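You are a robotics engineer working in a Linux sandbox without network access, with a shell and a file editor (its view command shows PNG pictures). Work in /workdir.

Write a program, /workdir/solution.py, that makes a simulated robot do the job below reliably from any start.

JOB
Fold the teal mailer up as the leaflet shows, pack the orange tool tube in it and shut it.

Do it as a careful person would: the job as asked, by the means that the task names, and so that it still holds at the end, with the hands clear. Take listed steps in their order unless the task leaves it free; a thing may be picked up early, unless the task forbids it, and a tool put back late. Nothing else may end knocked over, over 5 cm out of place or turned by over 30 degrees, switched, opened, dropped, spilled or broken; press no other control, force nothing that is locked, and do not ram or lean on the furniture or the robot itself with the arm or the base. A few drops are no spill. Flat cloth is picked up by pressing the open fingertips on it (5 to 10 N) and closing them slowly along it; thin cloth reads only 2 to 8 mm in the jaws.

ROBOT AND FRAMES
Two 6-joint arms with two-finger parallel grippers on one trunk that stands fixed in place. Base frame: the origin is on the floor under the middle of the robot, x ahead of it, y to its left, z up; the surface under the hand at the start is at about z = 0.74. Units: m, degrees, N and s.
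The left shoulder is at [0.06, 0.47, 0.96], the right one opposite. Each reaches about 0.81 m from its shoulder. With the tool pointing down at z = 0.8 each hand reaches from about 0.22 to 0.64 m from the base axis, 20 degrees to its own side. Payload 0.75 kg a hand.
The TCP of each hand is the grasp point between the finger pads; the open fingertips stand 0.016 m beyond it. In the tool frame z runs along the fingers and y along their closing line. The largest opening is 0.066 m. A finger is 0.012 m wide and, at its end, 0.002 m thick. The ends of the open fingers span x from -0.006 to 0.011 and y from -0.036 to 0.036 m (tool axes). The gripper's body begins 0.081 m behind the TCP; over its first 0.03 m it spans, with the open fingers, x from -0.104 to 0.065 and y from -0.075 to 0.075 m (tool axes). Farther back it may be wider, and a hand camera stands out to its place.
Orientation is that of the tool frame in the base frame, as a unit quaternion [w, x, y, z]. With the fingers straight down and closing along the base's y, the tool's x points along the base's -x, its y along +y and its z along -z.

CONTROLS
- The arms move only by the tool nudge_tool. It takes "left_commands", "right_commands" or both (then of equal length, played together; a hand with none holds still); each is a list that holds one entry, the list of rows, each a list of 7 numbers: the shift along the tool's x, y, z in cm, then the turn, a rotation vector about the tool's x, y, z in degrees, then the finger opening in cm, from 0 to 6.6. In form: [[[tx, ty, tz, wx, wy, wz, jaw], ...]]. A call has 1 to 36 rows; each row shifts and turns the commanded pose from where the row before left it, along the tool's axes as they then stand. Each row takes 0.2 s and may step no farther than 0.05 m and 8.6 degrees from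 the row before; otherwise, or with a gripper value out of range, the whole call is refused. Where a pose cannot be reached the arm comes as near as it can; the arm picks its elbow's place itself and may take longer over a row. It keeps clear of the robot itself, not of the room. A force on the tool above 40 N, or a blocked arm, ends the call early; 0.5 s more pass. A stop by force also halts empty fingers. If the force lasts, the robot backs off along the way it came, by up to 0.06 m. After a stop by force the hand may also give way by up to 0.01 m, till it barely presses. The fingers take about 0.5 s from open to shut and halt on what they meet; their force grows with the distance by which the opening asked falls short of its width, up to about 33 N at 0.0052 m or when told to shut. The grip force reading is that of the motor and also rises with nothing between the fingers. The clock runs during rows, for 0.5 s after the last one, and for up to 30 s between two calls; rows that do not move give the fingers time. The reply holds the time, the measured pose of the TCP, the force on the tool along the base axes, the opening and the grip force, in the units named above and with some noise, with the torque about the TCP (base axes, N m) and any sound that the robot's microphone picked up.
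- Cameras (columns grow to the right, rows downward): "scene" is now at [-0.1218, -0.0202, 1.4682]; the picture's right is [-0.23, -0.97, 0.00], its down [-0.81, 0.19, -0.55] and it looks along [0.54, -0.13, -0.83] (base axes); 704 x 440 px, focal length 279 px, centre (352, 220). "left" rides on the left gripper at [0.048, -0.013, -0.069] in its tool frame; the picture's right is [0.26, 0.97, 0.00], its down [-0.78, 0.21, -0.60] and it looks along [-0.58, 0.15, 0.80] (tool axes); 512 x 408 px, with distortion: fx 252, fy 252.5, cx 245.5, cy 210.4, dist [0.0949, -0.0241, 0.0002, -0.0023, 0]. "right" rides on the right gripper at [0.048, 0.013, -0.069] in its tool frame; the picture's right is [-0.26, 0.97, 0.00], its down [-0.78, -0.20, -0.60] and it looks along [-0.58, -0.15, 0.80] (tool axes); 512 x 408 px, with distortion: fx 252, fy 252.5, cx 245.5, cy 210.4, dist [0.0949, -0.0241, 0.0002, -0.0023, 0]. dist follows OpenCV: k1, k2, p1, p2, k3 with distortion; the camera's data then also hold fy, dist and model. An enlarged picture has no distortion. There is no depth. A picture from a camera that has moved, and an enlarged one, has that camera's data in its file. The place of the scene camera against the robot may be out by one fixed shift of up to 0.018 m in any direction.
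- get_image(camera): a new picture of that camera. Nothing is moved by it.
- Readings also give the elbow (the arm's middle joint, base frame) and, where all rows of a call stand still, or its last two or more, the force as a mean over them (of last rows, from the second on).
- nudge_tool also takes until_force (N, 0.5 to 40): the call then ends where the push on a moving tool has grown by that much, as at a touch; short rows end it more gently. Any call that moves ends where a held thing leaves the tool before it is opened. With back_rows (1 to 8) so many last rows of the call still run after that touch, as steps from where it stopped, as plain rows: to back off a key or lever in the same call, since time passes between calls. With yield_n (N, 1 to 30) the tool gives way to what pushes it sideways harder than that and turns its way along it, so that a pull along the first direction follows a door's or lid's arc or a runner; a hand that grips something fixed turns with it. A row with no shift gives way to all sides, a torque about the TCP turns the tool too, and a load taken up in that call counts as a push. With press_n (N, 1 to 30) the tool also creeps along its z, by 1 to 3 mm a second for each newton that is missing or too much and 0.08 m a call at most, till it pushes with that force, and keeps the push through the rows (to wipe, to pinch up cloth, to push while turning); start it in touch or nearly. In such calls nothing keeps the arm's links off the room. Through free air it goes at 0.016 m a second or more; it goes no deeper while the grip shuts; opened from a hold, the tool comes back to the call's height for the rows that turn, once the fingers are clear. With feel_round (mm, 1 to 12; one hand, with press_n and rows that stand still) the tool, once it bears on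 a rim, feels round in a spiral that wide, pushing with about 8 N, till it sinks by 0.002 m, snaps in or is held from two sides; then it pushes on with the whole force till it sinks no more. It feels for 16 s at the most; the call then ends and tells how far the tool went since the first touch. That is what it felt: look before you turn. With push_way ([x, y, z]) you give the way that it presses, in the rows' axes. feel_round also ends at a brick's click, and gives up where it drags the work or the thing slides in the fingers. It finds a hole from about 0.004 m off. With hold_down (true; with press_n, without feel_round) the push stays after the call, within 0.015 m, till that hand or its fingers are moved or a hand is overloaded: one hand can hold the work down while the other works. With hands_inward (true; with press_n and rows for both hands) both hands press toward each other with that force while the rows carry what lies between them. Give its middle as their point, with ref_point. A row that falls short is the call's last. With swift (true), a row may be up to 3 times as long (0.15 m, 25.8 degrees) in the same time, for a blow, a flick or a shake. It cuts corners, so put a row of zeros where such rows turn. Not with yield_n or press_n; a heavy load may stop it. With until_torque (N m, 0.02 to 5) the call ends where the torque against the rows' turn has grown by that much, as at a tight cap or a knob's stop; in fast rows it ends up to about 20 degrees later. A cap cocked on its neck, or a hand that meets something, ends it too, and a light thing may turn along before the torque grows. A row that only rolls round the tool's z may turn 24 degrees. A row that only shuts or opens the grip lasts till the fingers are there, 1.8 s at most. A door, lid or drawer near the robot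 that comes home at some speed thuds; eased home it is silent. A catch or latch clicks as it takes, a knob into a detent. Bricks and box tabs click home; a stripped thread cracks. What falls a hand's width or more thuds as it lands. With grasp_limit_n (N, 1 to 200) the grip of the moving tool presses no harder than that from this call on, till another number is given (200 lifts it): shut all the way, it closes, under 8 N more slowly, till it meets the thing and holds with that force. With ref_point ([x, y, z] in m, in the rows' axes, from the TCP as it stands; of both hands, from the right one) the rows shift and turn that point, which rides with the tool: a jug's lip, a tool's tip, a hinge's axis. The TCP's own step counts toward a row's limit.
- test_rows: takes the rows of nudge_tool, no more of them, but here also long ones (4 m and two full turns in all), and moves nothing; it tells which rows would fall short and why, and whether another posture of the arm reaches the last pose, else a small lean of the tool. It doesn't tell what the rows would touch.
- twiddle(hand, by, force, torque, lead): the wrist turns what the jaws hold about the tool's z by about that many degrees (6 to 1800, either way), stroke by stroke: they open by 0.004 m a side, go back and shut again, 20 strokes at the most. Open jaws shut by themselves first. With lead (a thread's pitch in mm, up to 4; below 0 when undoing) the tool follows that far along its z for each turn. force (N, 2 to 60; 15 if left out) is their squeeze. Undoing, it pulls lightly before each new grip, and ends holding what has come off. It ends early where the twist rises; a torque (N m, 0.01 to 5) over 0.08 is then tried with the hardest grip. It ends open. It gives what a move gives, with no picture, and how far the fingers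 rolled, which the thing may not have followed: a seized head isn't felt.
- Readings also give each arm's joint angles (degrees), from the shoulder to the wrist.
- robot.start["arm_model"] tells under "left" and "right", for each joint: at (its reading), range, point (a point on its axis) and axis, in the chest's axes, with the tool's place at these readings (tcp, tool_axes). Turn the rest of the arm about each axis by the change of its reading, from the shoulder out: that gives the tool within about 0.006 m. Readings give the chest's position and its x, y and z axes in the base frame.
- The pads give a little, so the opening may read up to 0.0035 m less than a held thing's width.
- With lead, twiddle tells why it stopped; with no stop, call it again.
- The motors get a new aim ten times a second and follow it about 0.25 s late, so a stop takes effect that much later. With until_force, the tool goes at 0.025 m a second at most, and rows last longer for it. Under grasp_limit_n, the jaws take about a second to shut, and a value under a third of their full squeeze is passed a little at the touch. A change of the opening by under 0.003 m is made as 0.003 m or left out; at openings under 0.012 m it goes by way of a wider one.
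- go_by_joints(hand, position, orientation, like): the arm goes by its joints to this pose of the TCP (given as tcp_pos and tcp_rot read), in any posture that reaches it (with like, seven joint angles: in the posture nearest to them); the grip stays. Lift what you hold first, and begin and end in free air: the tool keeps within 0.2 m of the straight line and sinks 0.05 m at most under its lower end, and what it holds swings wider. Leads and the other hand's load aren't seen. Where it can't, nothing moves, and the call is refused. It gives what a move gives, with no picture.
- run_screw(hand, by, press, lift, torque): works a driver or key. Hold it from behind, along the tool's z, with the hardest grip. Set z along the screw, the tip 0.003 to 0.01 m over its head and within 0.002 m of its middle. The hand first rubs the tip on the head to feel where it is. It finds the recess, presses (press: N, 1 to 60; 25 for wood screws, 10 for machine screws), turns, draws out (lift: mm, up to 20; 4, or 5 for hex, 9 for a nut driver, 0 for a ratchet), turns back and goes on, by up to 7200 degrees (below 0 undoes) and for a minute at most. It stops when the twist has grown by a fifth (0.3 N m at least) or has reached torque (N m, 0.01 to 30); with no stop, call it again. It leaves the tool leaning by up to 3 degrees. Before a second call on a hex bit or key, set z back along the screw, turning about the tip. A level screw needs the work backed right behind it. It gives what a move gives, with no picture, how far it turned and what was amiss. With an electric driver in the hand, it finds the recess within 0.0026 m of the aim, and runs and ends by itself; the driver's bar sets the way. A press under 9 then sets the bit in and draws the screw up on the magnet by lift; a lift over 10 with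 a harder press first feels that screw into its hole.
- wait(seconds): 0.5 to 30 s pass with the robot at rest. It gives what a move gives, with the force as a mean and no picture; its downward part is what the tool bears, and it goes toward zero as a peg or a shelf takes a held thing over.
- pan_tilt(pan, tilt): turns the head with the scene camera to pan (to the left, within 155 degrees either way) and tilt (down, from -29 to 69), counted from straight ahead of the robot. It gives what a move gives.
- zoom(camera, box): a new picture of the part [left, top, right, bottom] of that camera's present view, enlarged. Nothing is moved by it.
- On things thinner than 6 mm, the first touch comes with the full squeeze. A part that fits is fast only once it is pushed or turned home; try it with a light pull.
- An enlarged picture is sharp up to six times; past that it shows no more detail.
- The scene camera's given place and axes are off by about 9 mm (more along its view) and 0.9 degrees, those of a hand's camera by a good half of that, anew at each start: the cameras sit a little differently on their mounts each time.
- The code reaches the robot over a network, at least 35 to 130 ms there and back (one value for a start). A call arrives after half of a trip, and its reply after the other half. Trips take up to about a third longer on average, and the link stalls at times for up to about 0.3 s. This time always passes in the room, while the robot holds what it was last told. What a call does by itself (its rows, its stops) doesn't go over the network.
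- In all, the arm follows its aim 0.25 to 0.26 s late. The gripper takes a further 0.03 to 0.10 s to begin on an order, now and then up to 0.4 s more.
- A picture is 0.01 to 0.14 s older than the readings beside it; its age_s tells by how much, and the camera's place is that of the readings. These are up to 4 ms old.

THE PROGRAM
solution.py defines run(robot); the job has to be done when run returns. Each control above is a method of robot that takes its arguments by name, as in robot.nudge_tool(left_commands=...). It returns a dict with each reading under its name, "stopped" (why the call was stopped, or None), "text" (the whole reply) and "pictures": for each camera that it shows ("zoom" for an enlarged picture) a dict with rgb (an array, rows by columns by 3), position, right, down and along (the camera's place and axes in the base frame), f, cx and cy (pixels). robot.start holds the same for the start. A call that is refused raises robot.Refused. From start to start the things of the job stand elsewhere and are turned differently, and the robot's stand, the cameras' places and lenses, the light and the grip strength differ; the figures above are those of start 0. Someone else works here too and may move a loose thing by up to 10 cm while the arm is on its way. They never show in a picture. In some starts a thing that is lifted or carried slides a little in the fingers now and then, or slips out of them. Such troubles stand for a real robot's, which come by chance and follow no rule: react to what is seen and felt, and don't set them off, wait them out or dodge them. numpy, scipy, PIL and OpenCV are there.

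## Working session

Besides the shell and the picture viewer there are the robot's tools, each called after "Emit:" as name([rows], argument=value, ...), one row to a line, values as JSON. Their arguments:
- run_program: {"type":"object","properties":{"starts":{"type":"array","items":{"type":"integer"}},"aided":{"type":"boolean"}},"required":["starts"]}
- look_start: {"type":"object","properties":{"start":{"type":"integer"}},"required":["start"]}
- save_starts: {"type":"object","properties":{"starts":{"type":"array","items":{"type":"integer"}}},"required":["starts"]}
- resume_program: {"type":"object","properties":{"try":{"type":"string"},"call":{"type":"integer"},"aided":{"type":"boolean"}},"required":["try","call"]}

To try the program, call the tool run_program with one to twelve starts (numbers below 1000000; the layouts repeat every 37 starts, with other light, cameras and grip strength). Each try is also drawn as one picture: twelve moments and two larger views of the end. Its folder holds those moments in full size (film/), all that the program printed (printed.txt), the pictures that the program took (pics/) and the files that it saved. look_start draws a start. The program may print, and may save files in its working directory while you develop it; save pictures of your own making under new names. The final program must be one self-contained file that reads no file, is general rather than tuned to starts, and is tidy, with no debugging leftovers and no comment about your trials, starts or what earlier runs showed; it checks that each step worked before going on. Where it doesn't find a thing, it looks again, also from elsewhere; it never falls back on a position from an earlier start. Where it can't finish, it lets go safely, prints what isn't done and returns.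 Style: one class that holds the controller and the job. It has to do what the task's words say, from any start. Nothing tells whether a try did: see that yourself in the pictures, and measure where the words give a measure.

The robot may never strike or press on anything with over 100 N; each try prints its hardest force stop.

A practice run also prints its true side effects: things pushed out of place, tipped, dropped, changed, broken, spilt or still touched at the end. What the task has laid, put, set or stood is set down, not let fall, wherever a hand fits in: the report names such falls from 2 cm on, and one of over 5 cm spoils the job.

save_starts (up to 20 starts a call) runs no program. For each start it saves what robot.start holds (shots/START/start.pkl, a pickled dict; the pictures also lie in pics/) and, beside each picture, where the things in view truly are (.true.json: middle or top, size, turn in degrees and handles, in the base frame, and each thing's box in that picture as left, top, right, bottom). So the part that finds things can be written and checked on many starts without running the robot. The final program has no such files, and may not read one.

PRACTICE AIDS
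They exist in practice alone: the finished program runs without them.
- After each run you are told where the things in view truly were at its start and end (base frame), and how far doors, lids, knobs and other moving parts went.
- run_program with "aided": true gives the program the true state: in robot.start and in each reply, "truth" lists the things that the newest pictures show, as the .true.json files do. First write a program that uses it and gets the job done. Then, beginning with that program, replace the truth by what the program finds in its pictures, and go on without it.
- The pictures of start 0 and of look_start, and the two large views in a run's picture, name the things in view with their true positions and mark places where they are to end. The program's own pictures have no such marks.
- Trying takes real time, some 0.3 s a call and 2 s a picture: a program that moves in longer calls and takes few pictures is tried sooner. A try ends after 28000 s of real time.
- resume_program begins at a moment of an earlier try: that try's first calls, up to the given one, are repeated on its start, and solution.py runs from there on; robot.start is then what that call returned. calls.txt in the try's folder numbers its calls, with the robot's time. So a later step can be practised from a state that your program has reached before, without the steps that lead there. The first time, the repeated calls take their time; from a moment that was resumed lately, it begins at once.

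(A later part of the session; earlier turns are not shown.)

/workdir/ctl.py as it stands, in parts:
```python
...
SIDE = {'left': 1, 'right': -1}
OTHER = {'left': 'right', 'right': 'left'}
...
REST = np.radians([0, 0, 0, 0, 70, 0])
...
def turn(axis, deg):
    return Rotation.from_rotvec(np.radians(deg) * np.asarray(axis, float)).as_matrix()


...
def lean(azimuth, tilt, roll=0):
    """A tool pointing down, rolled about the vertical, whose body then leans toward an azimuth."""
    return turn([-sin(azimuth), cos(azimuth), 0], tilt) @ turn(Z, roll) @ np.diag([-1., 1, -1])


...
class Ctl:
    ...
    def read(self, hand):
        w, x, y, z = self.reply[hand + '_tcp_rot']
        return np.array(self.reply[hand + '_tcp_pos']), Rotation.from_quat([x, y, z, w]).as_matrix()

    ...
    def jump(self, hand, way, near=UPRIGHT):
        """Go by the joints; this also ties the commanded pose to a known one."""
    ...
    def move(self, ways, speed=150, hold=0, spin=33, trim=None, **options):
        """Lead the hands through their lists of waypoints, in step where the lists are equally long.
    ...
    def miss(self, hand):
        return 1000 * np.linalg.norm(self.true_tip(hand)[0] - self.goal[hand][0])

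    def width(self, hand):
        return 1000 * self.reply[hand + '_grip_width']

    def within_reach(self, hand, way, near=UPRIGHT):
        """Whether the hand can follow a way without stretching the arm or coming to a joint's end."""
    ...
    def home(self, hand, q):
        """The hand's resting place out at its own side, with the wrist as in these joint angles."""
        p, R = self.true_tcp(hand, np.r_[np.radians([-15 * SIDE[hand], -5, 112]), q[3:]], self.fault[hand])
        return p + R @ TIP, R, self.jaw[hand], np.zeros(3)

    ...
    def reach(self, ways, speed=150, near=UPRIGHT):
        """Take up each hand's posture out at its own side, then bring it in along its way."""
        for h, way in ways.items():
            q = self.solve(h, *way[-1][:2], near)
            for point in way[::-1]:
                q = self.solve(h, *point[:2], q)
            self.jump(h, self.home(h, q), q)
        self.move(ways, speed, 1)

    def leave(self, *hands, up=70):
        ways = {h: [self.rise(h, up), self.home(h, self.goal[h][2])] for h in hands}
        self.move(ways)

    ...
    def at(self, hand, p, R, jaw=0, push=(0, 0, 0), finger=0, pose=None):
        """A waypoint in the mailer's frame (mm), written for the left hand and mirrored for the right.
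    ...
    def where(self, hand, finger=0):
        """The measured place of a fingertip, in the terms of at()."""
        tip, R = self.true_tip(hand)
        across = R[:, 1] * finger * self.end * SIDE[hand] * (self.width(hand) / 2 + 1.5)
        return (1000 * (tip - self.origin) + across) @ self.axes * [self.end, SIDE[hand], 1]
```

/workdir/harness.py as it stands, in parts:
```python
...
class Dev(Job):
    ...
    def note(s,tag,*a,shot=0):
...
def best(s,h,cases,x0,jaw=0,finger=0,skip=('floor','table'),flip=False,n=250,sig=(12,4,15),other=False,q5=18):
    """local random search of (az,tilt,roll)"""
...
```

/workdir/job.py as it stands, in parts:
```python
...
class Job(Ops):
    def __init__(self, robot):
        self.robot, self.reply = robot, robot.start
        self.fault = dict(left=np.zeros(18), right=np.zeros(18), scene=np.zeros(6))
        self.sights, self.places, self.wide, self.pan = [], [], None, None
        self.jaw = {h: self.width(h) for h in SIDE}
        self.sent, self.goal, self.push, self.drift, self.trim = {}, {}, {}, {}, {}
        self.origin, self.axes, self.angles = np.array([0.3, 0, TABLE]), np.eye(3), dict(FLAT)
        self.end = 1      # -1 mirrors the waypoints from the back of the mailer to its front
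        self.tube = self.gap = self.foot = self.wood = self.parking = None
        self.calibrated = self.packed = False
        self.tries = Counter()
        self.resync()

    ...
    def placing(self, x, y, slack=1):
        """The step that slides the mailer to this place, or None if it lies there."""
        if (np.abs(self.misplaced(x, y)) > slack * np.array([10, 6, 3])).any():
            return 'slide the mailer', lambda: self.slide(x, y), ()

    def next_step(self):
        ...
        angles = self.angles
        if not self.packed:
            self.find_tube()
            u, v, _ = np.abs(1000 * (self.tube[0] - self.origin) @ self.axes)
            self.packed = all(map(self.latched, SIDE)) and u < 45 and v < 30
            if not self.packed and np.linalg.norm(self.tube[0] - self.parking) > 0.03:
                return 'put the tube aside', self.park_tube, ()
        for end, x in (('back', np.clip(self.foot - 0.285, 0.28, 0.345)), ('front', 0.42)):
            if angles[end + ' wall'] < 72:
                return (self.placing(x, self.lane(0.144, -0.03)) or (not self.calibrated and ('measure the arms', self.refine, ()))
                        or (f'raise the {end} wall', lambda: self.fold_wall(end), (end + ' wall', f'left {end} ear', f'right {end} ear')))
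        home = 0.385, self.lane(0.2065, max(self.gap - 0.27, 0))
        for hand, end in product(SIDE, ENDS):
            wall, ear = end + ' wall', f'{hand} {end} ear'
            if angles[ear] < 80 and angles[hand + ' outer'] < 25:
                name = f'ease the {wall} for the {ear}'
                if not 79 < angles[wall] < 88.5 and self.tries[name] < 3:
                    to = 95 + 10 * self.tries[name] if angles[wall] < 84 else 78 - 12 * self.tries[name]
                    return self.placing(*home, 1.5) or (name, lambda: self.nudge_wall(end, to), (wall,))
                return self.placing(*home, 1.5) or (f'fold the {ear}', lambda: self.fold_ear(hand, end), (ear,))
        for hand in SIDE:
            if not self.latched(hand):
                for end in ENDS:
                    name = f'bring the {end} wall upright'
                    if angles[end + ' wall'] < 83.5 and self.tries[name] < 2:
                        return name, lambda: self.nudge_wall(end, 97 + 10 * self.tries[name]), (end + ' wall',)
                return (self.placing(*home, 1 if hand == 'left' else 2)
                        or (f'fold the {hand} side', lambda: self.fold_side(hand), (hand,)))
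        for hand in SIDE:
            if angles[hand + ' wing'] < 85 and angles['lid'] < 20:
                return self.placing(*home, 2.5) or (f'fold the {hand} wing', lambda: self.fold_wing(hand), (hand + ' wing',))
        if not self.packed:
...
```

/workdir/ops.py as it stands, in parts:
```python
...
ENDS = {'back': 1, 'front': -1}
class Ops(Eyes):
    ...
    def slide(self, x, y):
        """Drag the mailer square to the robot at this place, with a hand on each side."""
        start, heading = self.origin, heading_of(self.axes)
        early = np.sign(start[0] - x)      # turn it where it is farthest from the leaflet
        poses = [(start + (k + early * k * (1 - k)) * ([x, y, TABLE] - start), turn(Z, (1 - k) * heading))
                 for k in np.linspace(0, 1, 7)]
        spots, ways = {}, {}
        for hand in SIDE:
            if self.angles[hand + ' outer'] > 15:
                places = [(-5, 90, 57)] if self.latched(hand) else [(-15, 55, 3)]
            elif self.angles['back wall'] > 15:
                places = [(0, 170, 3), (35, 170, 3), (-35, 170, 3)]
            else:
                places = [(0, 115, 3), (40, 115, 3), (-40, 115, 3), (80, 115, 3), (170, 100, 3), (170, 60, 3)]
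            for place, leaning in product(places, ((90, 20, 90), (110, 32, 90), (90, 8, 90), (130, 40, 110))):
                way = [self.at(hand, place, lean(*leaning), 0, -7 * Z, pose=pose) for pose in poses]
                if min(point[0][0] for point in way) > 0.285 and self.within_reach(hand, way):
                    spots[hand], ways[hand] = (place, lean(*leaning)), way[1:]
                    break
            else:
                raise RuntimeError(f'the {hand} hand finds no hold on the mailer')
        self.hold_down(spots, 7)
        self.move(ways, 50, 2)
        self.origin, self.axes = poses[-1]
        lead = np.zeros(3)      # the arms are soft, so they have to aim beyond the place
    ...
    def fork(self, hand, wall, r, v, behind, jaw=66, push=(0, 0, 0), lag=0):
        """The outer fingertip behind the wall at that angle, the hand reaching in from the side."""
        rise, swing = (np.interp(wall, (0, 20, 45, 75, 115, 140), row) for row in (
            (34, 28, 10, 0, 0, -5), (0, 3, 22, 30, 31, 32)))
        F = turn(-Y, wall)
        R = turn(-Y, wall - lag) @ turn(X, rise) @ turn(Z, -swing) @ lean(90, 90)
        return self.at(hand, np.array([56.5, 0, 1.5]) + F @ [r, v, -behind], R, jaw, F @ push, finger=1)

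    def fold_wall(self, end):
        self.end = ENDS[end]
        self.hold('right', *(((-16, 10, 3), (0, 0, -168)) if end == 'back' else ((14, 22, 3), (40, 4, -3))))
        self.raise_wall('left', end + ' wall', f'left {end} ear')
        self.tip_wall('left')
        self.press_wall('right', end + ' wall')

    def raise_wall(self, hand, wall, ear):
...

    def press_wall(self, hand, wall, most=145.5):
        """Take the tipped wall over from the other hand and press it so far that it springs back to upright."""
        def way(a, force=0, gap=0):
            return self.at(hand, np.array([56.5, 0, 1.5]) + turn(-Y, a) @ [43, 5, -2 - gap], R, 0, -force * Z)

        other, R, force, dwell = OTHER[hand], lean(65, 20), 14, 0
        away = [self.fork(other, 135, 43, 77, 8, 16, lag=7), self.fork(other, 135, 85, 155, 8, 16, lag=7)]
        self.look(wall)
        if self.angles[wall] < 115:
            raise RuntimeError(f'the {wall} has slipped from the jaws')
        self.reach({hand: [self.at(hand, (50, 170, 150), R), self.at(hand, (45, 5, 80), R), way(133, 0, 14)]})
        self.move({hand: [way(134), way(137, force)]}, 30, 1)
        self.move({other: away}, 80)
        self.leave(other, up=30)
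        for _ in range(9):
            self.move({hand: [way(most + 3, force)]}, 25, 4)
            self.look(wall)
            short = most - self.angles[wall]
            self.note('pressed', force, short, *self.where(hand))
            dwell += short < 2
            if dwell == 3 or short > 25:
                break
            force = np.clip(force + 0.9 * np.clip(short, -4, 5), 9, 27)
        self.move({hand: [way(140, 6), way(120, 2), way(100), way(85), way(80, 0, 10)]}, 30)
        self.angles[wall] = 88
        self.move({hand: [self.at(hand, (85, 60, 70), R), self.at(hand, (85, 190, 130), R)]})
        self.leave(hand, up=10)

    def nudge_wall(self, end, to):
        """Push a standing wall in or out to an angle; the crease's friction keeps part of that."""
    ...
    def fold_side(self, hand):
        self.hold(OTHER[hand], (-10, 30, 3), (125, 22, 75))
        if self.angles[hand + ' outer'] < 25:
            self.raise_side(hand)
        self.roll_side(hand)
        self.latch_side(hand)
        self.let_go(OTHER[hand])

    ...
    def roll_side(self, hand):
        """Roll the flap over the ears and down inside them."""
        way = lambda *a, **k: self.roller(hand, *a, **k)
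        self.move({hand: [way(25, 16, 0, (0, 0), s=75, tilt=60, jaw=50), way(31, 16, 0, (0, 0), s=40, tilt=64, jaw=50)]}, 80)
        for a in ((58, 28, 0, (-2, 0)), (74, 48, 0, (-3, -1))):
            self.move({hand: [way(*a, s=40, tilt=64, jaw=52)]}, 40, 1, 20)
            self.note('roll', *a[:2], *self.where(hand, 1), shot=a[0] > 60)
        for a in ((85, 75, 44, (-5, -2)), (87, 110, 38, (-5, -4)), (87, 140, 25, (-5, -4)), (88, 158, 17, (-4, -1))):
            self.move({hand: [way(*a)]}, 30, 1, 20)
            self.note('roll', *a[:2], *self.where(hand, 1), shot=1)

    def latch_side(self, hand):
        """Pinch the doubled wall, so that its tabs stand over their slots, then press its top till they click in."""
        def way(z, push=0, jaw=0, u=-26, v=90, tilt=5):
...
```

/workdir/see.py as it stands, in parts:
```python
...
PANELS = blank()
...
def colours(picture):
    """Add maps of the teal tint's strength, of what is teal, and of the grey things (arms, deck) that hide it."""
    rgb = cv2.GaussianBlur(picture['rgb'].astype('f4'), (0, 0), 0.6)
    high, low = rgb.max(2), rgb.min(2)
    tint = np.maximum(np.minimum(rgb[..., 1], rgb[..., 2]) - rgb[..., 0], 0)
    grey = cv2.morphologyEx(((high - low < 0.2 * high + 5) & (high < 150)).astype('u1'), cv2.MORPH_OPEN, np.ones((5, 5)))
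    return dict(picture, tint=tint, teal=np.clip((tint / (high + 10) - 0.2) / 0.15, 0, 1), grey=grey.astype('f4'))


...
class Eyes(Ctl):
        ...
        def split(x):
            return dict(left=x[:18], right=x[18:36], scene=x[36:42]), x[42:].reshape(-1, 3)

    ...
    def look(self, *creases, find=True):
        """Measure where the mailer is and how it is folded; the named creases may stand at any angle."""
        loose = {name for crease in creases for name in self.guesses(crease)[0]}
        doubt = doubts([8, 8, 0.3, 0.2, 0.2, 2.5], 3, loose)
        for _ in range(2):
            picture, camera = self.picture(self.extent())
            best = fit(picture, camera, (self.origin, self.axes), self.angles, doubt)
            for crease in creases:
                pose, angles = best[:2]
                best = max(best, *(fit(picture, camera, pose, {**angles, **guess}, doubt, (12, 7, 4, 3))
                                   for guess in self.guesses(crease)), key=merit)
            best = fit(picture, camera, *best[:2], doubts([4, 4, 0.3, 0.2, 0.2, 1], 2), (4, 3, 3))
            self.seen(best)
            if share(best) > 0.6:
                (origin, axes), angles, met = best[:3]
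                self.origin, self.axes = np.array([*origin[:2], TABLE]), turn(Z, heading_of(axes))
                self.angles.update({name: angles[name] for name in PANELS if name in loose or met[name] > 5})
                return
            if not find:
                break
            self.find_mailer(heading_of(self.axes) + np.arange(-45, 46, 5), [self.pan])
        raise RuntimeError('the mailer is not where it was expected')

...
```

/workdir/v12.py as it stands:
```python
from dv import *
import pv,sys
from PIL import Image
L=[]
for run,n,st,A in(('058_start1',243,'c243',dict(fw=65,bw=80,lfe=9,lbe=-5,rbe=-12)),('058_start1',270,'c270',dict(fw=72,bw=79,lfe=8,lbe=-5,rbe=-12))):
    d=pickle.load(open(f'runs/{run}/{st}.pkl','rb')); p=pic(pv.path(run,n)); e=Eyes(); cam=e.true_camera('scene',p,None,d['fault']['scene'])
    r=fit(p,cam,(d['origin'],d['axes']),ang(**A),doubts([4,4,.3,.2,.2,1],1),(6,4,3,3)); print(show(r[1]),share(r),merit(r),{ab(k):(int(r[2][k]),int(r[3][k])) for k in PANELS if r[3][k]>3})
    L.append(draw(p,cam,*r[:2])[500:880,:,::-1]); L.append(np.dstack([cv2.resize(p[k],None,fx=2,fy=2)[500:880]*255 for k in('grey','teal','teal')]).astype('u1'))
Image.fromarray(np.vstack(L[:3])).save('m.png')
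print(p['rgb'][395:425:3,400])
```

View /workdir/m.png

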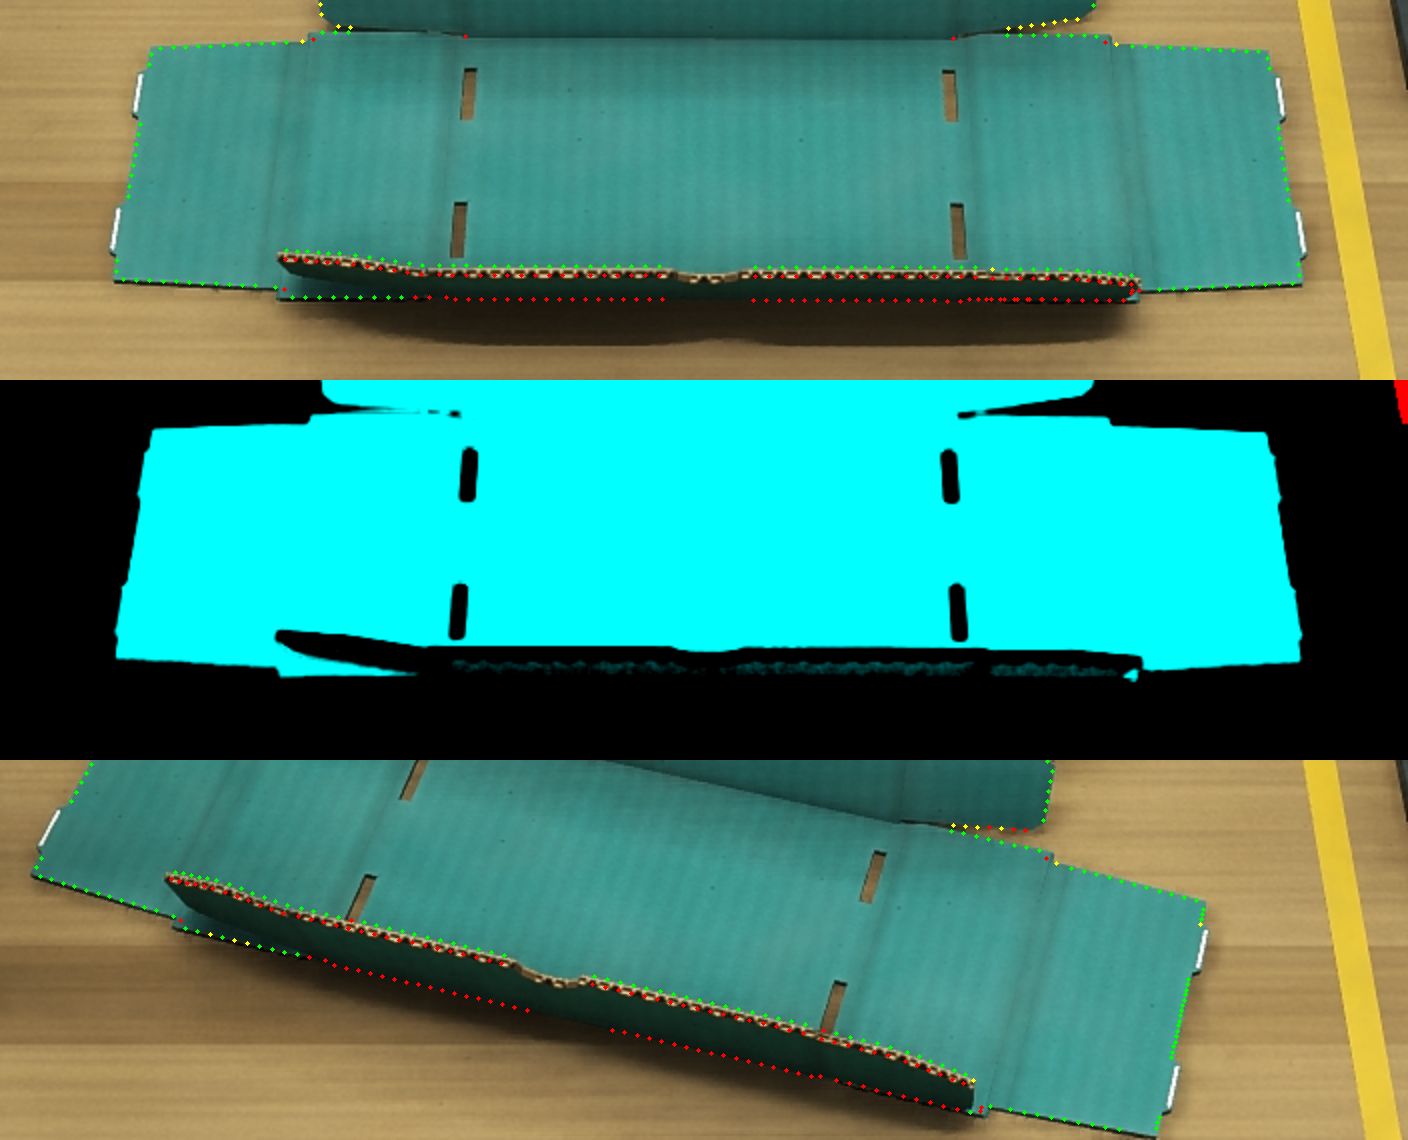

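```bash
cd /workdir && cat > lg.sh <<'E'
#!/bin/bash
# lg.sh run from to [grep -v pattern]
awk -v a=$2 -v b=$3 '{n=substr($1,2)+0; if ($1 ~ /^#/) last=n; if (last>=a && last<=b) print}' /workdir/runs/$1*/log.txt | grep -v -E " (adjust|tube) ${4:+|$4}" | sed -E 's/ [0-9]+s / /; s/ t0//; s/  +/ /g; s/ +$//' | cut -c1-${W:-150}
E
chmod +x lg.sh; for s in 2 4 7; do echo "== $s"; ./lg.sh 058_start$s 0 260 | grep -E "STEP|bench|pressed|pried|REFUSED|STOP|tipped| under | up " -A0 | grep -v '^--' | head -34; grep -B1 pressed runs/058_start$s/log.txt | grep -o 'bw=[0-9()]*' | tr '\n' ' '; echo; done
```

```text
== 2
#19 bench 212.0 564.0 100.0 53.6
#36 STEP slide the mailer
#51 STEP measure the arms
#88 STEP raise the back wall
#101 pried | lbe=36 | M[ 3 -5 0] -1 lerr[3 0 1]
#108 under 97.4 94.5 1.8 | lbe=34 | M[ 3 -3 0] 0 lerr[ 3 5 -1]
#110 up 92.5 93.8 21.4 | bw=32 lbe=20 | M[ 3 -3 0] -1 lerr[ 7 5 -4]
#128 tipped 23.3 76.6 35.3 2.5 lerr[-3 -1 3]
#136 pressed 14.0 -0.6 25.2 4.8 26.0 rerr[4 0 0]
#138 pressed 13.5 -2.6 24.8 4.9 25.6 rerr[4 0 0]
#140 pressed 11.2 -2.9 24.8 4.9 25.5 rerr[4 0 0]
#145 STEP slide the mailer
#160 STEP raise the front wall
#173 pried | bw=80 lbe=-18 lfe=35 rbe=-18 | M[ 0 -4 0] -0
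#180 under 91.7 93.9 2.2 | bw=80 lbe=-18 lfe=33 rbe=-18 | M[ 1 -3 0] -0 lerr[3 5 0]
#182 up 91.2 93.1 15.1 | bw=80 fw=26 lbe=-18 lfe=22 rbe=-18 | M[ 1 -3 0] 1 lerr[ -5 4 -11]
#200 tipped 25.8 76.3 36.6 2.9 lerr[ 0 -1 5]
#207 STEP slide the mailer
#222 STEP raise the front wall
#242 tipped 31.3 78.6 30.3 3.2 lerr[-5 1 -2]
#249 STEP slide the mailer
bw=146(150) bw=148(150) bw=148(151) bw=150(152) bw=148 bw=147 
== 4
#19 bench 104.0 711.0 100.0 60.6
#36 STEP slide the mailer
#51 STEP measure the arms
#88 STEP raise the back wall
#101 pried | lbe=38 | M[ 3 -2 0] -0 lerr[3 0 2]
#108 under 97.3 93.9 1.8 | lbe=34 | M[3 0 0] -0 lerr[ 3 5 -1]
#110 up 90.4 94.5 21.4 | bw=33 lbe=22 | M[3 0 0] -0 lerr[ 5 6 -4]
#128 tipped 23.8 76.5 34.0 2.7
#136 pressed 14.0 2.9 27.2 6.8 29.7 rerr[ 5 -3 4]
#138 pressed 16.6 0.8 26.5 7.0 28.7 rerr[ 5 -3 3]
#140 pressed 17.3 -0.6 25.8 7.2 28.0 rerr[ 4 -3 2]
#142 pressed 16.8 -1.8 25.6 7.0 27.3 rerr[ 4 -3 2]
#147 STEP slide the mailer
#162 STEP raise the front wall
#175 pried | bw=84 lbe=-7 lfe=37 rbe=-11 | M[ 2 -1 0] 0
REFUSED go_by_joints it found no way there; nothing moved
#183 STEP slide the mailer
#198 STEP raise the front wall
#208 under 91.0 93.1 2.0 | bw=83 fw=3 lbe=-7 lfe=34 rbe=-11 | M[2 0 0] -0 lerr[ 4 4 -1]
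#210 up 90.7 93.8 12.7 | bw=83 fw=24 lbe=-7 lfe=24 rbe=-11 | M[2 0 0] -0 lerr[ -4 5 -13]
#228 tipped 24.0 77.4 36.2 2.9 lerr[2 0 4]
#233 STEP slide the mailer
#248 STEP raise the front wall
bw=143 bw=145 bw=146 bw=147 
== 7
#19 bench 257.0 624.0 100.0 49.0
#44 STEP slide the mailer
#64 STEP measure the arms
#101 STEP slide the mailer
#116 STEP raise the back wall
#129 pried | lbe=38 | M[0 1 0] -0
#136 under 95.8 94.6 2.2 | lbe=34 | M[0 2 0] 0 lerr[2 6 0]
#138 up 90.4 94.3 21.2 | bw=33 lbe=20 | M[0 2 0] -1 lerr[ 5 6 -4]
#156 tipped 25.4 76.7 35.8 2.5 lerr[-1 0 4]
#164 pressed 14.0 5.1 30.0 7.8 30.1 rerr[ 8 -4 4]
#166 pressed 18.5 2.0 28.4 8.2 28.5 rerr[ 7 -3 3]
#168 pressed 20.3 -0.5 27.5 8.0 27.2 rerr[ 6 -4 2]
#170 pressed 19.9 -1.5 27.2 8.0 26.4 rerr[ 5 -4 1]
#175 STEP slide the mailer
#190 STEP raise the front wall
#203 pried | bw=84 lbe=-7 lfe=37 rbe=-11 | M[-1 1 0] 1
#210 under 91.4 92.8 2.7 | bw=84 fw=4 lbe=-7 lfe=34 rbe=-11 | M[-1 2 0] 0 lerr[4 4 0]
#212 up 90.8 93.4 14.0 | bw=84 fw=25 lbe=-7 lfe=24 rbe=-11 | M[-1 2 0] 0 lerr[ -5 5 -12]
#230 tipped 23.8 77.9 35.2 2.9 lerr[2 1 3]
#235 STEP slide the mailer
#252 STEP raise the front wall
bw=140 bw=144 bw=146 bw=147 
```

```bash
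cd /workdir && ./lg.sh 058_start7 370 790 'sweep' | grep -v -E "look" | cut -c1-140
```

```text
#376 pinched 56.5 74.6 28.9 4.3 | bw=84 fw=75 lbe=172 lfe=8 rbe=-9 | M[-2 1 0] -0
#382 STEP ease the front wall for the left front ear
#393 pushed 58.6 72.3 39.2 | bw=82 fw=102 lbe=92 lfe=20 rbe=-9 | M[-1 1 1] -0 lerr[-3 0 -2]
#400 STEP ease the front wall for the left front ear
#411 pushed 52.2 72.0 39.0 | bw=82 fw=103 lbe=92 lfe=20 lo=-3 rbe=-9 | M[1 0 1] -2 t1 lerr[-3 0 -2] rerr[2 0 3]
#418 STEP ease the front wall for the left front ear
#429 pushed 49.0 70.7 34.6 | bw=82 fw=102 lbe=92 lfe=20 rbe=-9 | M[ 4 -2 1] -4 t1 lerr[-7 -1 -4] rerr[ 5 -1 3]
#436 STEP slide the mailer
#451 STEP fold the left front ear
#472 pinched 57.1 73.0 28.9 4.7 | bw=82 fw=87 lbe=92 lfe=172 rbe=-9 | M[-2 2 0] -0
#478 STEP fold the right back ear
#499 pinched 56.2 73.5 28.5 4.7 | bw=84 fw=74 lbe=92 lfe=92 rbe=172 | M[-2 2 0] -0
#505 STEP ease the front wall for the right front ear
#516 pushed 59.6 71.9 39.5 | bw=82 fw=92 lbe=92 lfe=92 rbe=92 | M[1 0 0] -2 lerr[-4 0 -2] rerr[4 0 3]
#523 STEP ease the front wall for the right front ear
#534 pushed 54.3 71.1 38.4 | bw=82 fw=92 lbe=92 lfe=92 rbe=92 | M[ 3 -2 0] -5 lerr[-5 -1 -2] rerr[ 6 -2 3]
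#541 STEP slide the mailer
#556 STEP ease the front wall for the right front ear
#567 pushed 47.8 70.3 38.3 | bw=82 fw=92 lbe=91 lfe=92 rbe=91 | M[ 7 -4 0] -6 lerr[-5 -2 -1] rerr[ 5 -2 3]
#574 STEP slide the mailer
#589 STEP fold the right front ear
#610 pinched 58.2 73.2 28.1 4.7 | bw=81 fw=86 lbe=91 lfe=92 rbe=91 rfe=172 | M[-2 2 0] 0
#616 STEP bring the front wall upright
#627 pushed 53.0 70.5 38.9 | bw=81 fw=92 lbe=91 lfe=92 rbe=91 rfe=92 | M[ 4 -2 0] -5 lerr[-5 -2 -2] rerr[ 4 -2 2]
#634 STEP bring the front wall upright
#645 pushed 45.9 69.4 38.5 | bw=81 fw=92 lbe=91 lfe=92 rbe=91 rfe=92 | M[ 7 -5 0] -8 lerr[-5 -3 0] rerr[ 6 -3 2]
#652 STEP slide the mailer
#669 STEP fold the left side
#680 pry 1.4 0.7 | bw=81 fw=75 lbe=91 lfe=92 rbe=91 rfe=92 | M[-2 2 0] 0 rerr[1 1 4]
#682 pried | bw=81 fw=75 lbe=91 lfe=92 li=17 lt=36 rbe=91 rfe=92 | M[-2 2 0] 0 rerr[1 1 4]
#688 under -9.4 138.4 13.0 | bw=81 fw=75 lbe=91 lfe=92 li=5 lo=20 lt=15 rbe=91 rfe=92 | M[-2 2 0] 0 lerr[ 1 3 -1] rerr[1 1 4]
#690 up -10.5 102.9 42.0 | bw=81 fw=75 lbe=91 lfe=92 li=5 lo=83 lt=15 rbe=91 rfe=92 | M[-2 2 0] 0 rerr[1 1 4]
#692 free | bw=81 fw=75 lbe=91 lfe=92 li=5 lo=41 lt=15 rbe=91 rfe=92 | M[-2 2 0] 0 rerr[1 1 4]
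#694 roll 58.0 28.0 -27.3 126.8 95.2 rerr[1 1 4]
#696 roll 74.0 48.0 -27.7 85.5 97.1 | bw=81 fw=75 lbe=91 lfe=92 li=7 lo=86 lt=21 rbe=91 rfe=92 | M[-2 2 0] 0 rerr[1 1 4]
#698 roll 85.0 75.0 -28.1 52.0 79.5 | bw=81 fw=75 lbe=117 lfe=104 li=15 lo=94 lt=47 rbe=91 rfe=92 | M[-2 2 0] 0 lerr[-2 -4 2] rerr[1 1 4]
#700 roll 87.0 110.0 -27.3 46.5 53.2 | bw=80 fw=75 lbe=128 lfe=108 li=42 lo=94 lt=56 rbe=91 rfe=92 | M[-2 2 0] 0 lerr[-1 -3 4] rerr[1 1 4]
#702 roll 87.0 140.0 -26.8 50.7 48.9 | bw=80 fw=75 lbe=124 lfe=112 li=72 lo=95 lt=35 rbe=91 rfe=92 | M[-2 2 0] 0 lerr[-1 -7 20] rerr[2 1 3]
STOP #703 stopped in row 3 (left hand): the force on the tool passed its limit at 45 N (the readings are from after the stop); the commanded
#709 STEP fold the left side
#717 roll 58.0 28.0 -26.5 127.3 97.3 lerr[ 0 -1 4] rerr[0 1 4]
#719 roll 74.0 48.0 -28.0 85.8 98.2 | bw=80 fw=75 lbe=92 lfe=92 li=41 lo=76 lt=29 rbe=91 rfe=92 | M[-2 2 0] 1 lerr[-2 -2 3] rerr[0 1 4]
#721 roll 85.0 75.0 -29.1 53.0 79.7 | bw=80 fw=75 lbe=93 lfe=93 li=41 lo=91 lt=29 rbe=91 rfe=92 | M[-2 2 0] 1 lerr[-3 -2 3] rerr[0 1 3]
#723 roll 87.0 110.0 -28.2 47.1 51.4 | bw=80 fw=75 lbe=110 lfe=102 li=60 lo=93 lt=43 rbe=91 rfe=92 | M[-2 2 0] 1 lerr[-2 -3 2] rerr[0 1 3]
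#725 roll 87.0 140.0 -28.1 54.0 47.0 | bw=79 fw=74 lbe=114 lfe=108 li=83 lo=94 lt=30 rbe=91 rfe=92 | M[-2 2 0] -0 lerr[-2 -4 18]
#727 roll 88.0 158.0 -27.2 59.8 45.5 | bw=78 fw=74 lbe=104 lfe=101 li=108 lo=93 lt=12 rbe=91 rfe=92 | M[-2 2 0] -0 lerr[-1 -6 26]
STOP #728 stopped in row 2 (left hand): the force on the tool passed its limit at 42 N (the readings are from after the stop); the commanded
#734 STEP fold the left side
#742 roll 58.0 28.0 -27.3 122.5 94.1 lerr[-1 -7 1] rerr[0 0 4]
#744 roll 74.0 48.0 -28.5 81.1 96.3 | bw=78 fw=74 lbe=90 lfe=87 li=60 lo=84 lt=29 rbe=91 rfe=92 | M[-2 2 0] -0 lerr[-2 -7 2] rerr[0 0 4]
#746 roll 85.0 75.0 -28.8 51.1 76.8 | bw=77 fw=74 lbe=122 lfe=113 li=60 lo=96 lt=28 rbe=91 rfe=92 | M[-2 2 0] -0 lerr[-3 -5 0] rerr[0 0 4]
#748 roll 87.0 110.0 -27.7 42.9 51.8 | bw=75 fw=71 lbe=146 lfe=135 li=66 lo=100 lt=31 rbe=91 rfe=92 | M[-2 2 0] -0 lerr[-2 -7 3] rerr[0 0 4]
#750 roll 87.0 140.0 -27.7 46.4 48.7 | bw=72 fw=71 lbe=148 lfe=138 li=78 lo=102 lt=22 rbe=91 rfe=92 | M[-2 2 0] -0 lerr[ -2 -11 19] rerr[0 0
#752 roll 88.0 158.0 -27.5 46.6 48.9 | bw=71 fw=70 lbe=146 lfe=138 li=84 lo=103 lt=16 rbe=91 rfe=92 | M[-2 2 0] -0 lerr[ -1 -16 28]
#754 pinch -26.9 69.7 47.9 36.4 | bw=70 fw=70 lbe=142 lfe=136 li=94 lo=102 lt=6 rbe=91 rfe=92 | M[-2 2 0] -0 lerr[ -1 -20 29] rerr[0 0 4]
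#756 pinch -25.7 72.5 50.9 29.2 | bw=69 fw=69 lbe=141 lfe=136 li=102 lo=102 rbe=91 rfe=92 | M[-2 2 0] -0 lerr[ 0 -18 30] rerr[0 0 4]
#758 pinch -25.6 72.9 51.4 28.1 | bw=69 fw=69 lbe=140 lfe=135 li=108 lo=103 lt=-10 rbe=91 rfe=92 | M[-2 2 0] -0 lerr[ 0 -17 28] rerr[0 0 4]
STOP #759 stopped in row 6 (left hand): the force on the tool passed its limit at 40 N (the readings are from after the stop); the commanded
#765 STEP slide the mailer
```

```bash
cd /workdir && W=135 ./lg.sh 058_start7 370 790 | grep -B1 STEP | grep look | sed -E 's/ n[0-9]+ M\[[^]]*\] -?[0-9]+//'; ./lg.sh 058_start7 19 64 ; sed -n 2,8p runs/058_start7/log.txt
```

```text
#381 look 386 -2 0 sh0.85 | fw=73? bw=83? lfe=8? lbe=91? rbe=-9
#399 look 387 -3 -0 sh0.83 | fw=74? bw=83? lfe=10? lbe=91? rbe=-9
#417 look 390 -7 -2 sh0.86 | fw=74? bw=83? lfe=13? lbe=92? li=5? rbe=-9
#435 look 394 -11 -6 sh0.86 | fw=74? bw=83? lfe=13? lbe=92? li=5? rbe=-9
#450 look 387 1 -0 sh0.86 | fw=74? bw=83? lfe=12? lbe=92 rbe=-9
#477 look 387 -1 -1 sh0.85 | fw=73? bw=83? lfe=91? lbe=92? rbe=-9
#504 look 387 -1 -1 sh0.86 | fw=73? bw=82? lfe=91 lbe=92 rbe=92
#522 look 390 -3 -3 sh0.84 | fw=74? bw=82? lfe=91? lbe=91? rbe=91
#540 look 394 -7 -8 sh0.83 | fw=74? bw=82? lfe=91? lbe=92? rbe=92
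#555 look 389 1 -1 sh0.84 | fw=74? bw=82? lfe=91? lbe=91 rbe=91
#573 look 395 -6 -7 sh0.83 | fw=74? bw=82? lfe=91? lbe=91? rbe=93
#588 look 388 0 -1 sh0.84 | fw=74? bw=82? lfe=91? lbe=92 rbe=91
#615 look 388 1 -1 sh0.86 | fw=73? bw=82 lfe=91 lbe=91 rfe=93? rbe=91
#633 look 393 -4 -6 sh0.80 | fw=75? bw=82? lfe=91? lbe=91? rfe=91 rbe=92
#651 look 401 -11 -14 sh0.83 | fw=74? bw=81? lfe=91? lbe=91? rfe=92 rbe=92
#668 look 388 1 -0 sh0.83 | fw=75? bw=82? lfe=91? lbe=91? rfe=91 rbe=92
#708 look 390 2 -1 sh0.81 | fw=74? bw=81? lfe=91 lbe=92 lo=51(53) lt=43(29) li=29(41) rfe=91? rbe=92?
#733 look 393 -1 -1 sh0.82 | fw=74? bw=78? lfe=86 lbe=91 lo=51(54) lt=43(29) li=46(60) rfe=91? rbe=92?
#764 look 396 0 -1 sh0.79 | fw=69? bw=72? lfe=92 lbe=92 lo=56(59) lt=31(11) li=41(60) rfe=91? rbe=92?
#19 bench 257.0 624.0 100.0 49.0
#27 look 403 -85 -37 sh0.93 n307 M[-2 2 0] -0 |
#35 took 25.6 | | M[-2 2 0] -0
#43 look 403 -85 -37 sh0.93 n306 M[-2 2 0] -0 |
#44 STEP slide the mailer
#48 look 403 -85 -37 sh0.91 n242 M[-2 2 0] -0 |
#52 look 354 -0 -10 sh0.86 n236 M[-1 1 -1] -0 |
#54 look 347 4 -3 sh0.88 n222 M[ 0 1 -1] 0 |
#56 look 348 3 -1 sh0.89 n221 M[-1 2 -1] 0 |
#58 look 348 3 -1 sh0.89 n224 M[ 0 1 -1] -0 |
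#63 look 349 3 -0 sh0.92 n295 M[0 2 0] 0 |
#64 STEP measure the arms
#18 26s adjust 8.0 8.0 0.3
#18 26s adjust 8.0 8.0 0.3
#19 26s bench 257.0 624.0 100.0 49.0
#20 26s tube 522.0 200.0 28.0 83.3 true 518 199 27 z13 t0
#21 26s tube 522.0 200.0 28.0 83.6 true 518 199 27 z13 t0
#21 26s STEP put the tube aside 
#24 35s tube 474.0 176.0 28.0 79.9 true 470 175 27 z13 t0
```

```bash
cd /workdir && for s in 1 2 4 7; do echo "== $s"; ./lg.sh 058_start$s 130 420 | awk '/STEP/{printf "[%s %s %s] ", $3,$5,$6} {for(i=1;i<=NF;i++) if($i ~ /^bw=/ && $i!=p){printf "%s ", substr($i,4); p=$i}}'; echo; done; ./lg.sh 058_start2 140 158 | cut -c1-100
```

```text
== 1
31 13 66 64 92 130(131) 142 145 146 147 87 [slide mailer ] 87? 86? [raise front wall] 86 85 84 82? [slide mailer ] 83 81? 80? [raise front wall] 81 80 79 81? [slide mailer ] 81 80? [raise front wall] 80 79 80 92? 97? 
== 2
146(150) 148(150) 148(151) 90 [slide mailer ] 90? 81 80 81? [raise front wall] 81 80 81 80 81 91? 84? [slide mailer ] 84(82) 83? [raise front wall] 83(81) 81 80 94? 83? [slide mailer ] 83(80) 82? [raise front wall] 82(80) 80 84? 99? [slide mailer ] 83(81) 83? [slide mailer ] 83(81) 82? 81? [ease back wall] 82(80) 66 71? [slide mailer ] 71(69) 73 73? [raise back wall] 73 66 94 132 150(152) 148 147 90 [slide mailer ] [slide mailer ] [slide mailer ] [slide mailer ] [slide mailer ] [slide mailer ] [slide mailer ] [slide mailer ] [slide mailer ] [slide mailer ] 
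== 4
143 145 146 147 87 [slide mailer ] 87? 84 84? [raise front wall] 85 84 85 84? [slide mailer ] 84 84? [raise front wall] 84 83 82 82? [slide mailer ] 82(80) 80? [raise front wall] 81(79) 81 79 80 81? [slide mailer ] 81(79) 80? [raise front wall] 80 79 80 81? [slide mailer ] 81(79) 80? 79? [raise front wall] 80 78 80 80? [slide mailer ] 80(78) 79? [raise front wall] 
== 7
33 14 64 92 130 140 144 146 147 87 [slide mailer ] 87? 84 84? [raise front wall] 84 83 79 80? [slide mailer ] 80 80? 79? [raise front wall] 80 79 78 79? [slide mailer ] 80(78) 79? 80? 79? [raise front wall] 79 80? [raise front wall] 79(78) 78 86? 80? [slide mailer ] 80(78) 79? 78? [fold left back] 79 78 85 87 74 84 83? [ease front wall] 83 82 83? [ease front wall] 82 83? [ease front wall] 
#140 look 276 -1 -3 sh0.66 n156 M[ 3 -2 -1] 0 | bw=148(151) lbe=14(-39) rbe=-1(-39)
#140 pressed 11.2 -2.9 24.8 4.9 25.5 rerr[4 0 0]
#144 look 266 -1 -4 sh0.85 n206 M[ 2 -2 0] -0 | bw=90 lbe=-20? rbe=-21(-18)
#145 STEP slide the mailer
#149 look 266 -2 -4 sh0.87 n210 M[ 2 -2 0] -0 | bw=90? lbe=-20(-18) rbe=-21(-18)
#153 look 415 0 -0 sh0.91 n295 M[ 1 -3 0] 0 | bw=81 lbe=-20(-18) rbe=-20(-18)
#155 look 420 0 -0 sh0.89 n266 M[ 1 -3 0] 0 | bw=80 lbe=-20(-18) rbe=-20(-18)
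```

```bash
cd /workdir && cp ops.py ops_v4.py && cp job.py job_v4.py && python - <<'E'
def sub(f,a,b):
    s=open(f).read(); assert s.count(a)==1,(f,a,s.count(a)); open(f,'w').write(s.replace(a,b))
sub('see.py','''    tint = np.maximum(np.minimum(rgb[..., 1], rgb[..., 2]) - rgb[..., 0], 0)
''','''    red, green, blue = cv2.split(rgb)
    tint = np.maximum(green - red - np.maximum(green - blue, 0) * np.clip((high - 55) / 30, 0, 1), 0)      # deep shade is short of blue
''')
sub('see.py','''                (origin, axes), angles, met = best[:3]
''','''                (origin, axes), angles, spread = best[0], best[1], dict(zip(PANELS, np.diag(best[4])[6:]))
''')
sub('see.py','if name in loose or met[name] > 5})','if name in loose or spread[name] < 2})')
sub('ctl.py','''            self.jump(h, self.home(h, q), q)
        self.move(ways, speed, 1)''','''            try:
                self.jump(h, self.home(h, q), q)
            except self.robot.Refused:
                self.jump(h, self.home(h, REST))
                self.jump(h, self.home(h, q), q)
        self.move(ways, speed, 1)''')
sub('ops.py','''((90, 20, 90), (110, 32, 90), (90, 8, 90), (130, 40, 110))):
                way = [self.at(hand, place, lean(*leaning), 0, -7 * Z, pose=pose) for pose in poses]
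                if min(point[0][0] for point in way) > 0.285 and self.within_reach(hand, way):''','''((90, 20, 90), (110, 32, 90), (90, 8, 90), (130, 40, 110), (55, 30, 90))):
                way = [self.at(hand, place, lean(*leaning), 0, -7 * Z, pose=pose) for pose in poses]
                if min(tip[0] - 0.1 * R[0, 2] for tip, R, *_ in way) > 0.283 and self.within_reach(hand, way):''')
sub('ops.py','''        self.press_wall('right', end + ' wall')
''','''        if self.stands[end]:
            self.overfold[end] += min((87 - self.stands[end]) / 0.7, 6)
        self.press_wall('right', end + ' wall', self.overfold[end])
        self.look(end + ' wall', f'left {end} ear', f'right {end} ear')
        self.stands[end] = self.angles[end + ' wall']
''')
s=open('ops.py').read(); a=s.index("    def press_wall("); b=s.index("        self.move({hand: [way(140, 6)")
s=s[:a]+'''    def press_wall(self, hand, wall, most):
        """Take the tipped wall over from the other hand and press it so far that it springs back to upright."""
        def way(a, force=0, gap=0):
            return self.at(hand, np.array([56.5, 0, 1.5]) + turn(-Y, a) @ [43, 5, -2 - gap], R, 0, -force * Z)

        other, R, force, dwell = OTHER[hand], lean(65, 20), 12, 0
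        away = [self.fork(other, 135, 43, 77, 8, 16, lag=7), self.fork(other, 135, 85, 155, 8, 16, lag=7)]
        if self.width(other) < 1:
            raise RuntimeError(f'the {wall} has slipped from the jaws')
        self.angles[wall] = 130
        self.look()
        self.reach({hand: [self.at(hand, (50, 170, 150), R), self.at(hand, (45, 5, 80), R), way(133, 0, 14)]})
        self.move({hand: [way(134), way(137, force + 2)]}, 30, 1)
        self.move({other: away}, 80)
        self.leave(other, up=30)
        self.angles[wall] = 142
        self.look()
        for _ in range(10):
            self.move({hand: [way(most + 3, force)]}, 25, 6)
            u, _, z = self.where(hand)
            short = most - 7 - np.degrees(np.arctan2(z - 1.5, u - 56.5))      # the card lies 7 degrees below the fingertip's middle
            self.note('pressed', force, short, *self.where(hand), shot=1)
            dwell += short < 1.5
            if dwell == 4 or short < -12:
                break
            force = np.clip(force + 0.9 * np.clip(short, -4, 5), 7, 29)
'''+s[b:]
open('ops.py','w').write(s)
sub('ops.py','''            self.move({hand: [way(*a)]}, 30, 1, 20)
            self.note('roll', *a[:2], *self.where(hand, 1), shot=1)
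''','''            self.move({hand: [way(*a)]}, 30, 1, 20)
            self.note('roll', *a[:2], *self.where(hand, 1), shot=1)
            if self.miss(hand) > 16:
                raise RuntimeError(f'the {hand} flap has caught on the ears')
''')
sub('job.py','''        self.tries = Counter()
''','''        self.overfold = dict(back=146, front=147)      # how far each end wall is pressed over
        self.stands = dict(back=0, front=0)            # and where it stood after that
        self.tries = Counter()
''')
sub('job.py',"if angles[end + ' wall'] < 72:","if self.stands[end] < 84.5:")
sub('job.py','''                if not 79 < angles[wall] < 88.5 and self.tries[name] < 3:
                    to = 95 + 10 * self.tries[name] if angles[wall] < 84 else 78 - 12 * self.tries[name]
''','''                if not 74 < angles[wall] < 89 and self.tries[name] < 4:
                    to = 95 if angles[wall] < 84 else 78 - 12 * self.tries[name]
''')
s=open('job.py').read(); a=s.index("                for end in ENDS:\n                    name = f'bring"); b=s.index("        for hand in SIDE:\n            if angles[hand + ' wing']")
s=s[:a]+'''                if step := self.placing(*home, 1 if hand == 'left' else 2):
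                    return step
                name = 'bring the back wall upright'
                if angles['back wall'] < 84.5 and self.tries[name] < 2 + 2 * self.tries[f'fold the {hand} side']:
                    return name, lambda: self.nudge_wall('back', 94), ('back wall',)
                return f'fold the {hand} side', lambda: self.fold_side(hand), (hand,)
'''+s[b:]
open('job.py','w').write(s)
E
OMP_NUM_THREADS=1 python v12.py | head -2; grep -n "roll" runs/05[0-4]*/printed.txt runs/04[5-7]*/printed.txt | cut -c1-170 | tail -12
```

```text
fw=65 bw=80 l=-1 lfe=9 lbe=-5 lo=-1 lw=-1 rbe=-12 ro=-1 0.8650442477876106 355.3 {'fw': (94, 10), 'l': (0, 6), 't': (33, 19), 'lfe': (17, 7)}
fw=71 bw=80 lfe=8 lbe=-5 li=1 lw=-1 rbe=-12 ro=-1 0.8594847775175644 332.0 {'fw': (88, 15), 'l': (1, 4), 't': (21, 9), 'lfe': (18, 6), 'rfe': (19, 7)}
runs/047_start18/printed.txt:4:roll 58.0 28.0 -26.4 127.4 96.1 | bw=88 fw=88 liw=86 low=90 lwt=93 l=1 rbe=92 rfe=92 riw=17 rlw=1 row=64 rwt=3 | M[0 0 0] -0 t0 lerr[-3  0 
runs/047_start18/printed.txt:5:roll 74.0 48.0 -26.7 85.8 95.3 | bw=88 fw=88 liw=86 low=90 lwt=93 l=1 rbe=92 rfe=92 riw=20 rlw=1 row=86 rwt=5 | M[0 0 0] -0 t0 lerr[-3  0  
runs/047_start18/printed.txt:6:roll 85.0 75.0 -26.5 50.8 79.9 | bw=88 fw=88 liw=86 low=90 lwt=93 l=1 rbe=92 rfe=92 riw=39 rlw=1 row=90 rwt=27 | M[0 0 0] -0 t0 lerr[-3  0 
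runs/047_start18/printed.txt:7:roll 87.0 110.0 -26.8 47.3 50.9 | bw=88 fw=88 liw=86 low=90 lwt=93 l=1 rbe=92 rfe=92 riw=43 rlw=1 row=90 rwt=60 | M[0 0 0] -0 t0 lerr[-3  0
runs/047_start18/printed.txt:8:roll 87.0 140.0 -26.8 57.0 32.4 | bw=88 fw=88 liw=86 low=90 lwt=93 l=1 rbe=92 rfe=93 riw=41 rlw=1 row=90 rwt=90 | M[0 0 0] -0 t0 lerr[-3  0
runs/047_start18/printed.txt:9:roll 88.0 158.0 -26.9 67.5 25.6 | bw=88 fw=88 liw=86 low=90 lwt=93 l=1 rbe=93 rfe=93 riw=52 rlw=1 row=90 rwt=98 | M[1 0 0] -0 t0 lerr[-3  0
```

```bash
cd /workdir && sed -i 's/if self.miss(hand) > 16:/if self.miss(hand) > 13:/' ops.py && OMP_NUM_THREADS=1 python -c "import harness"
```

```text
(no output)
```

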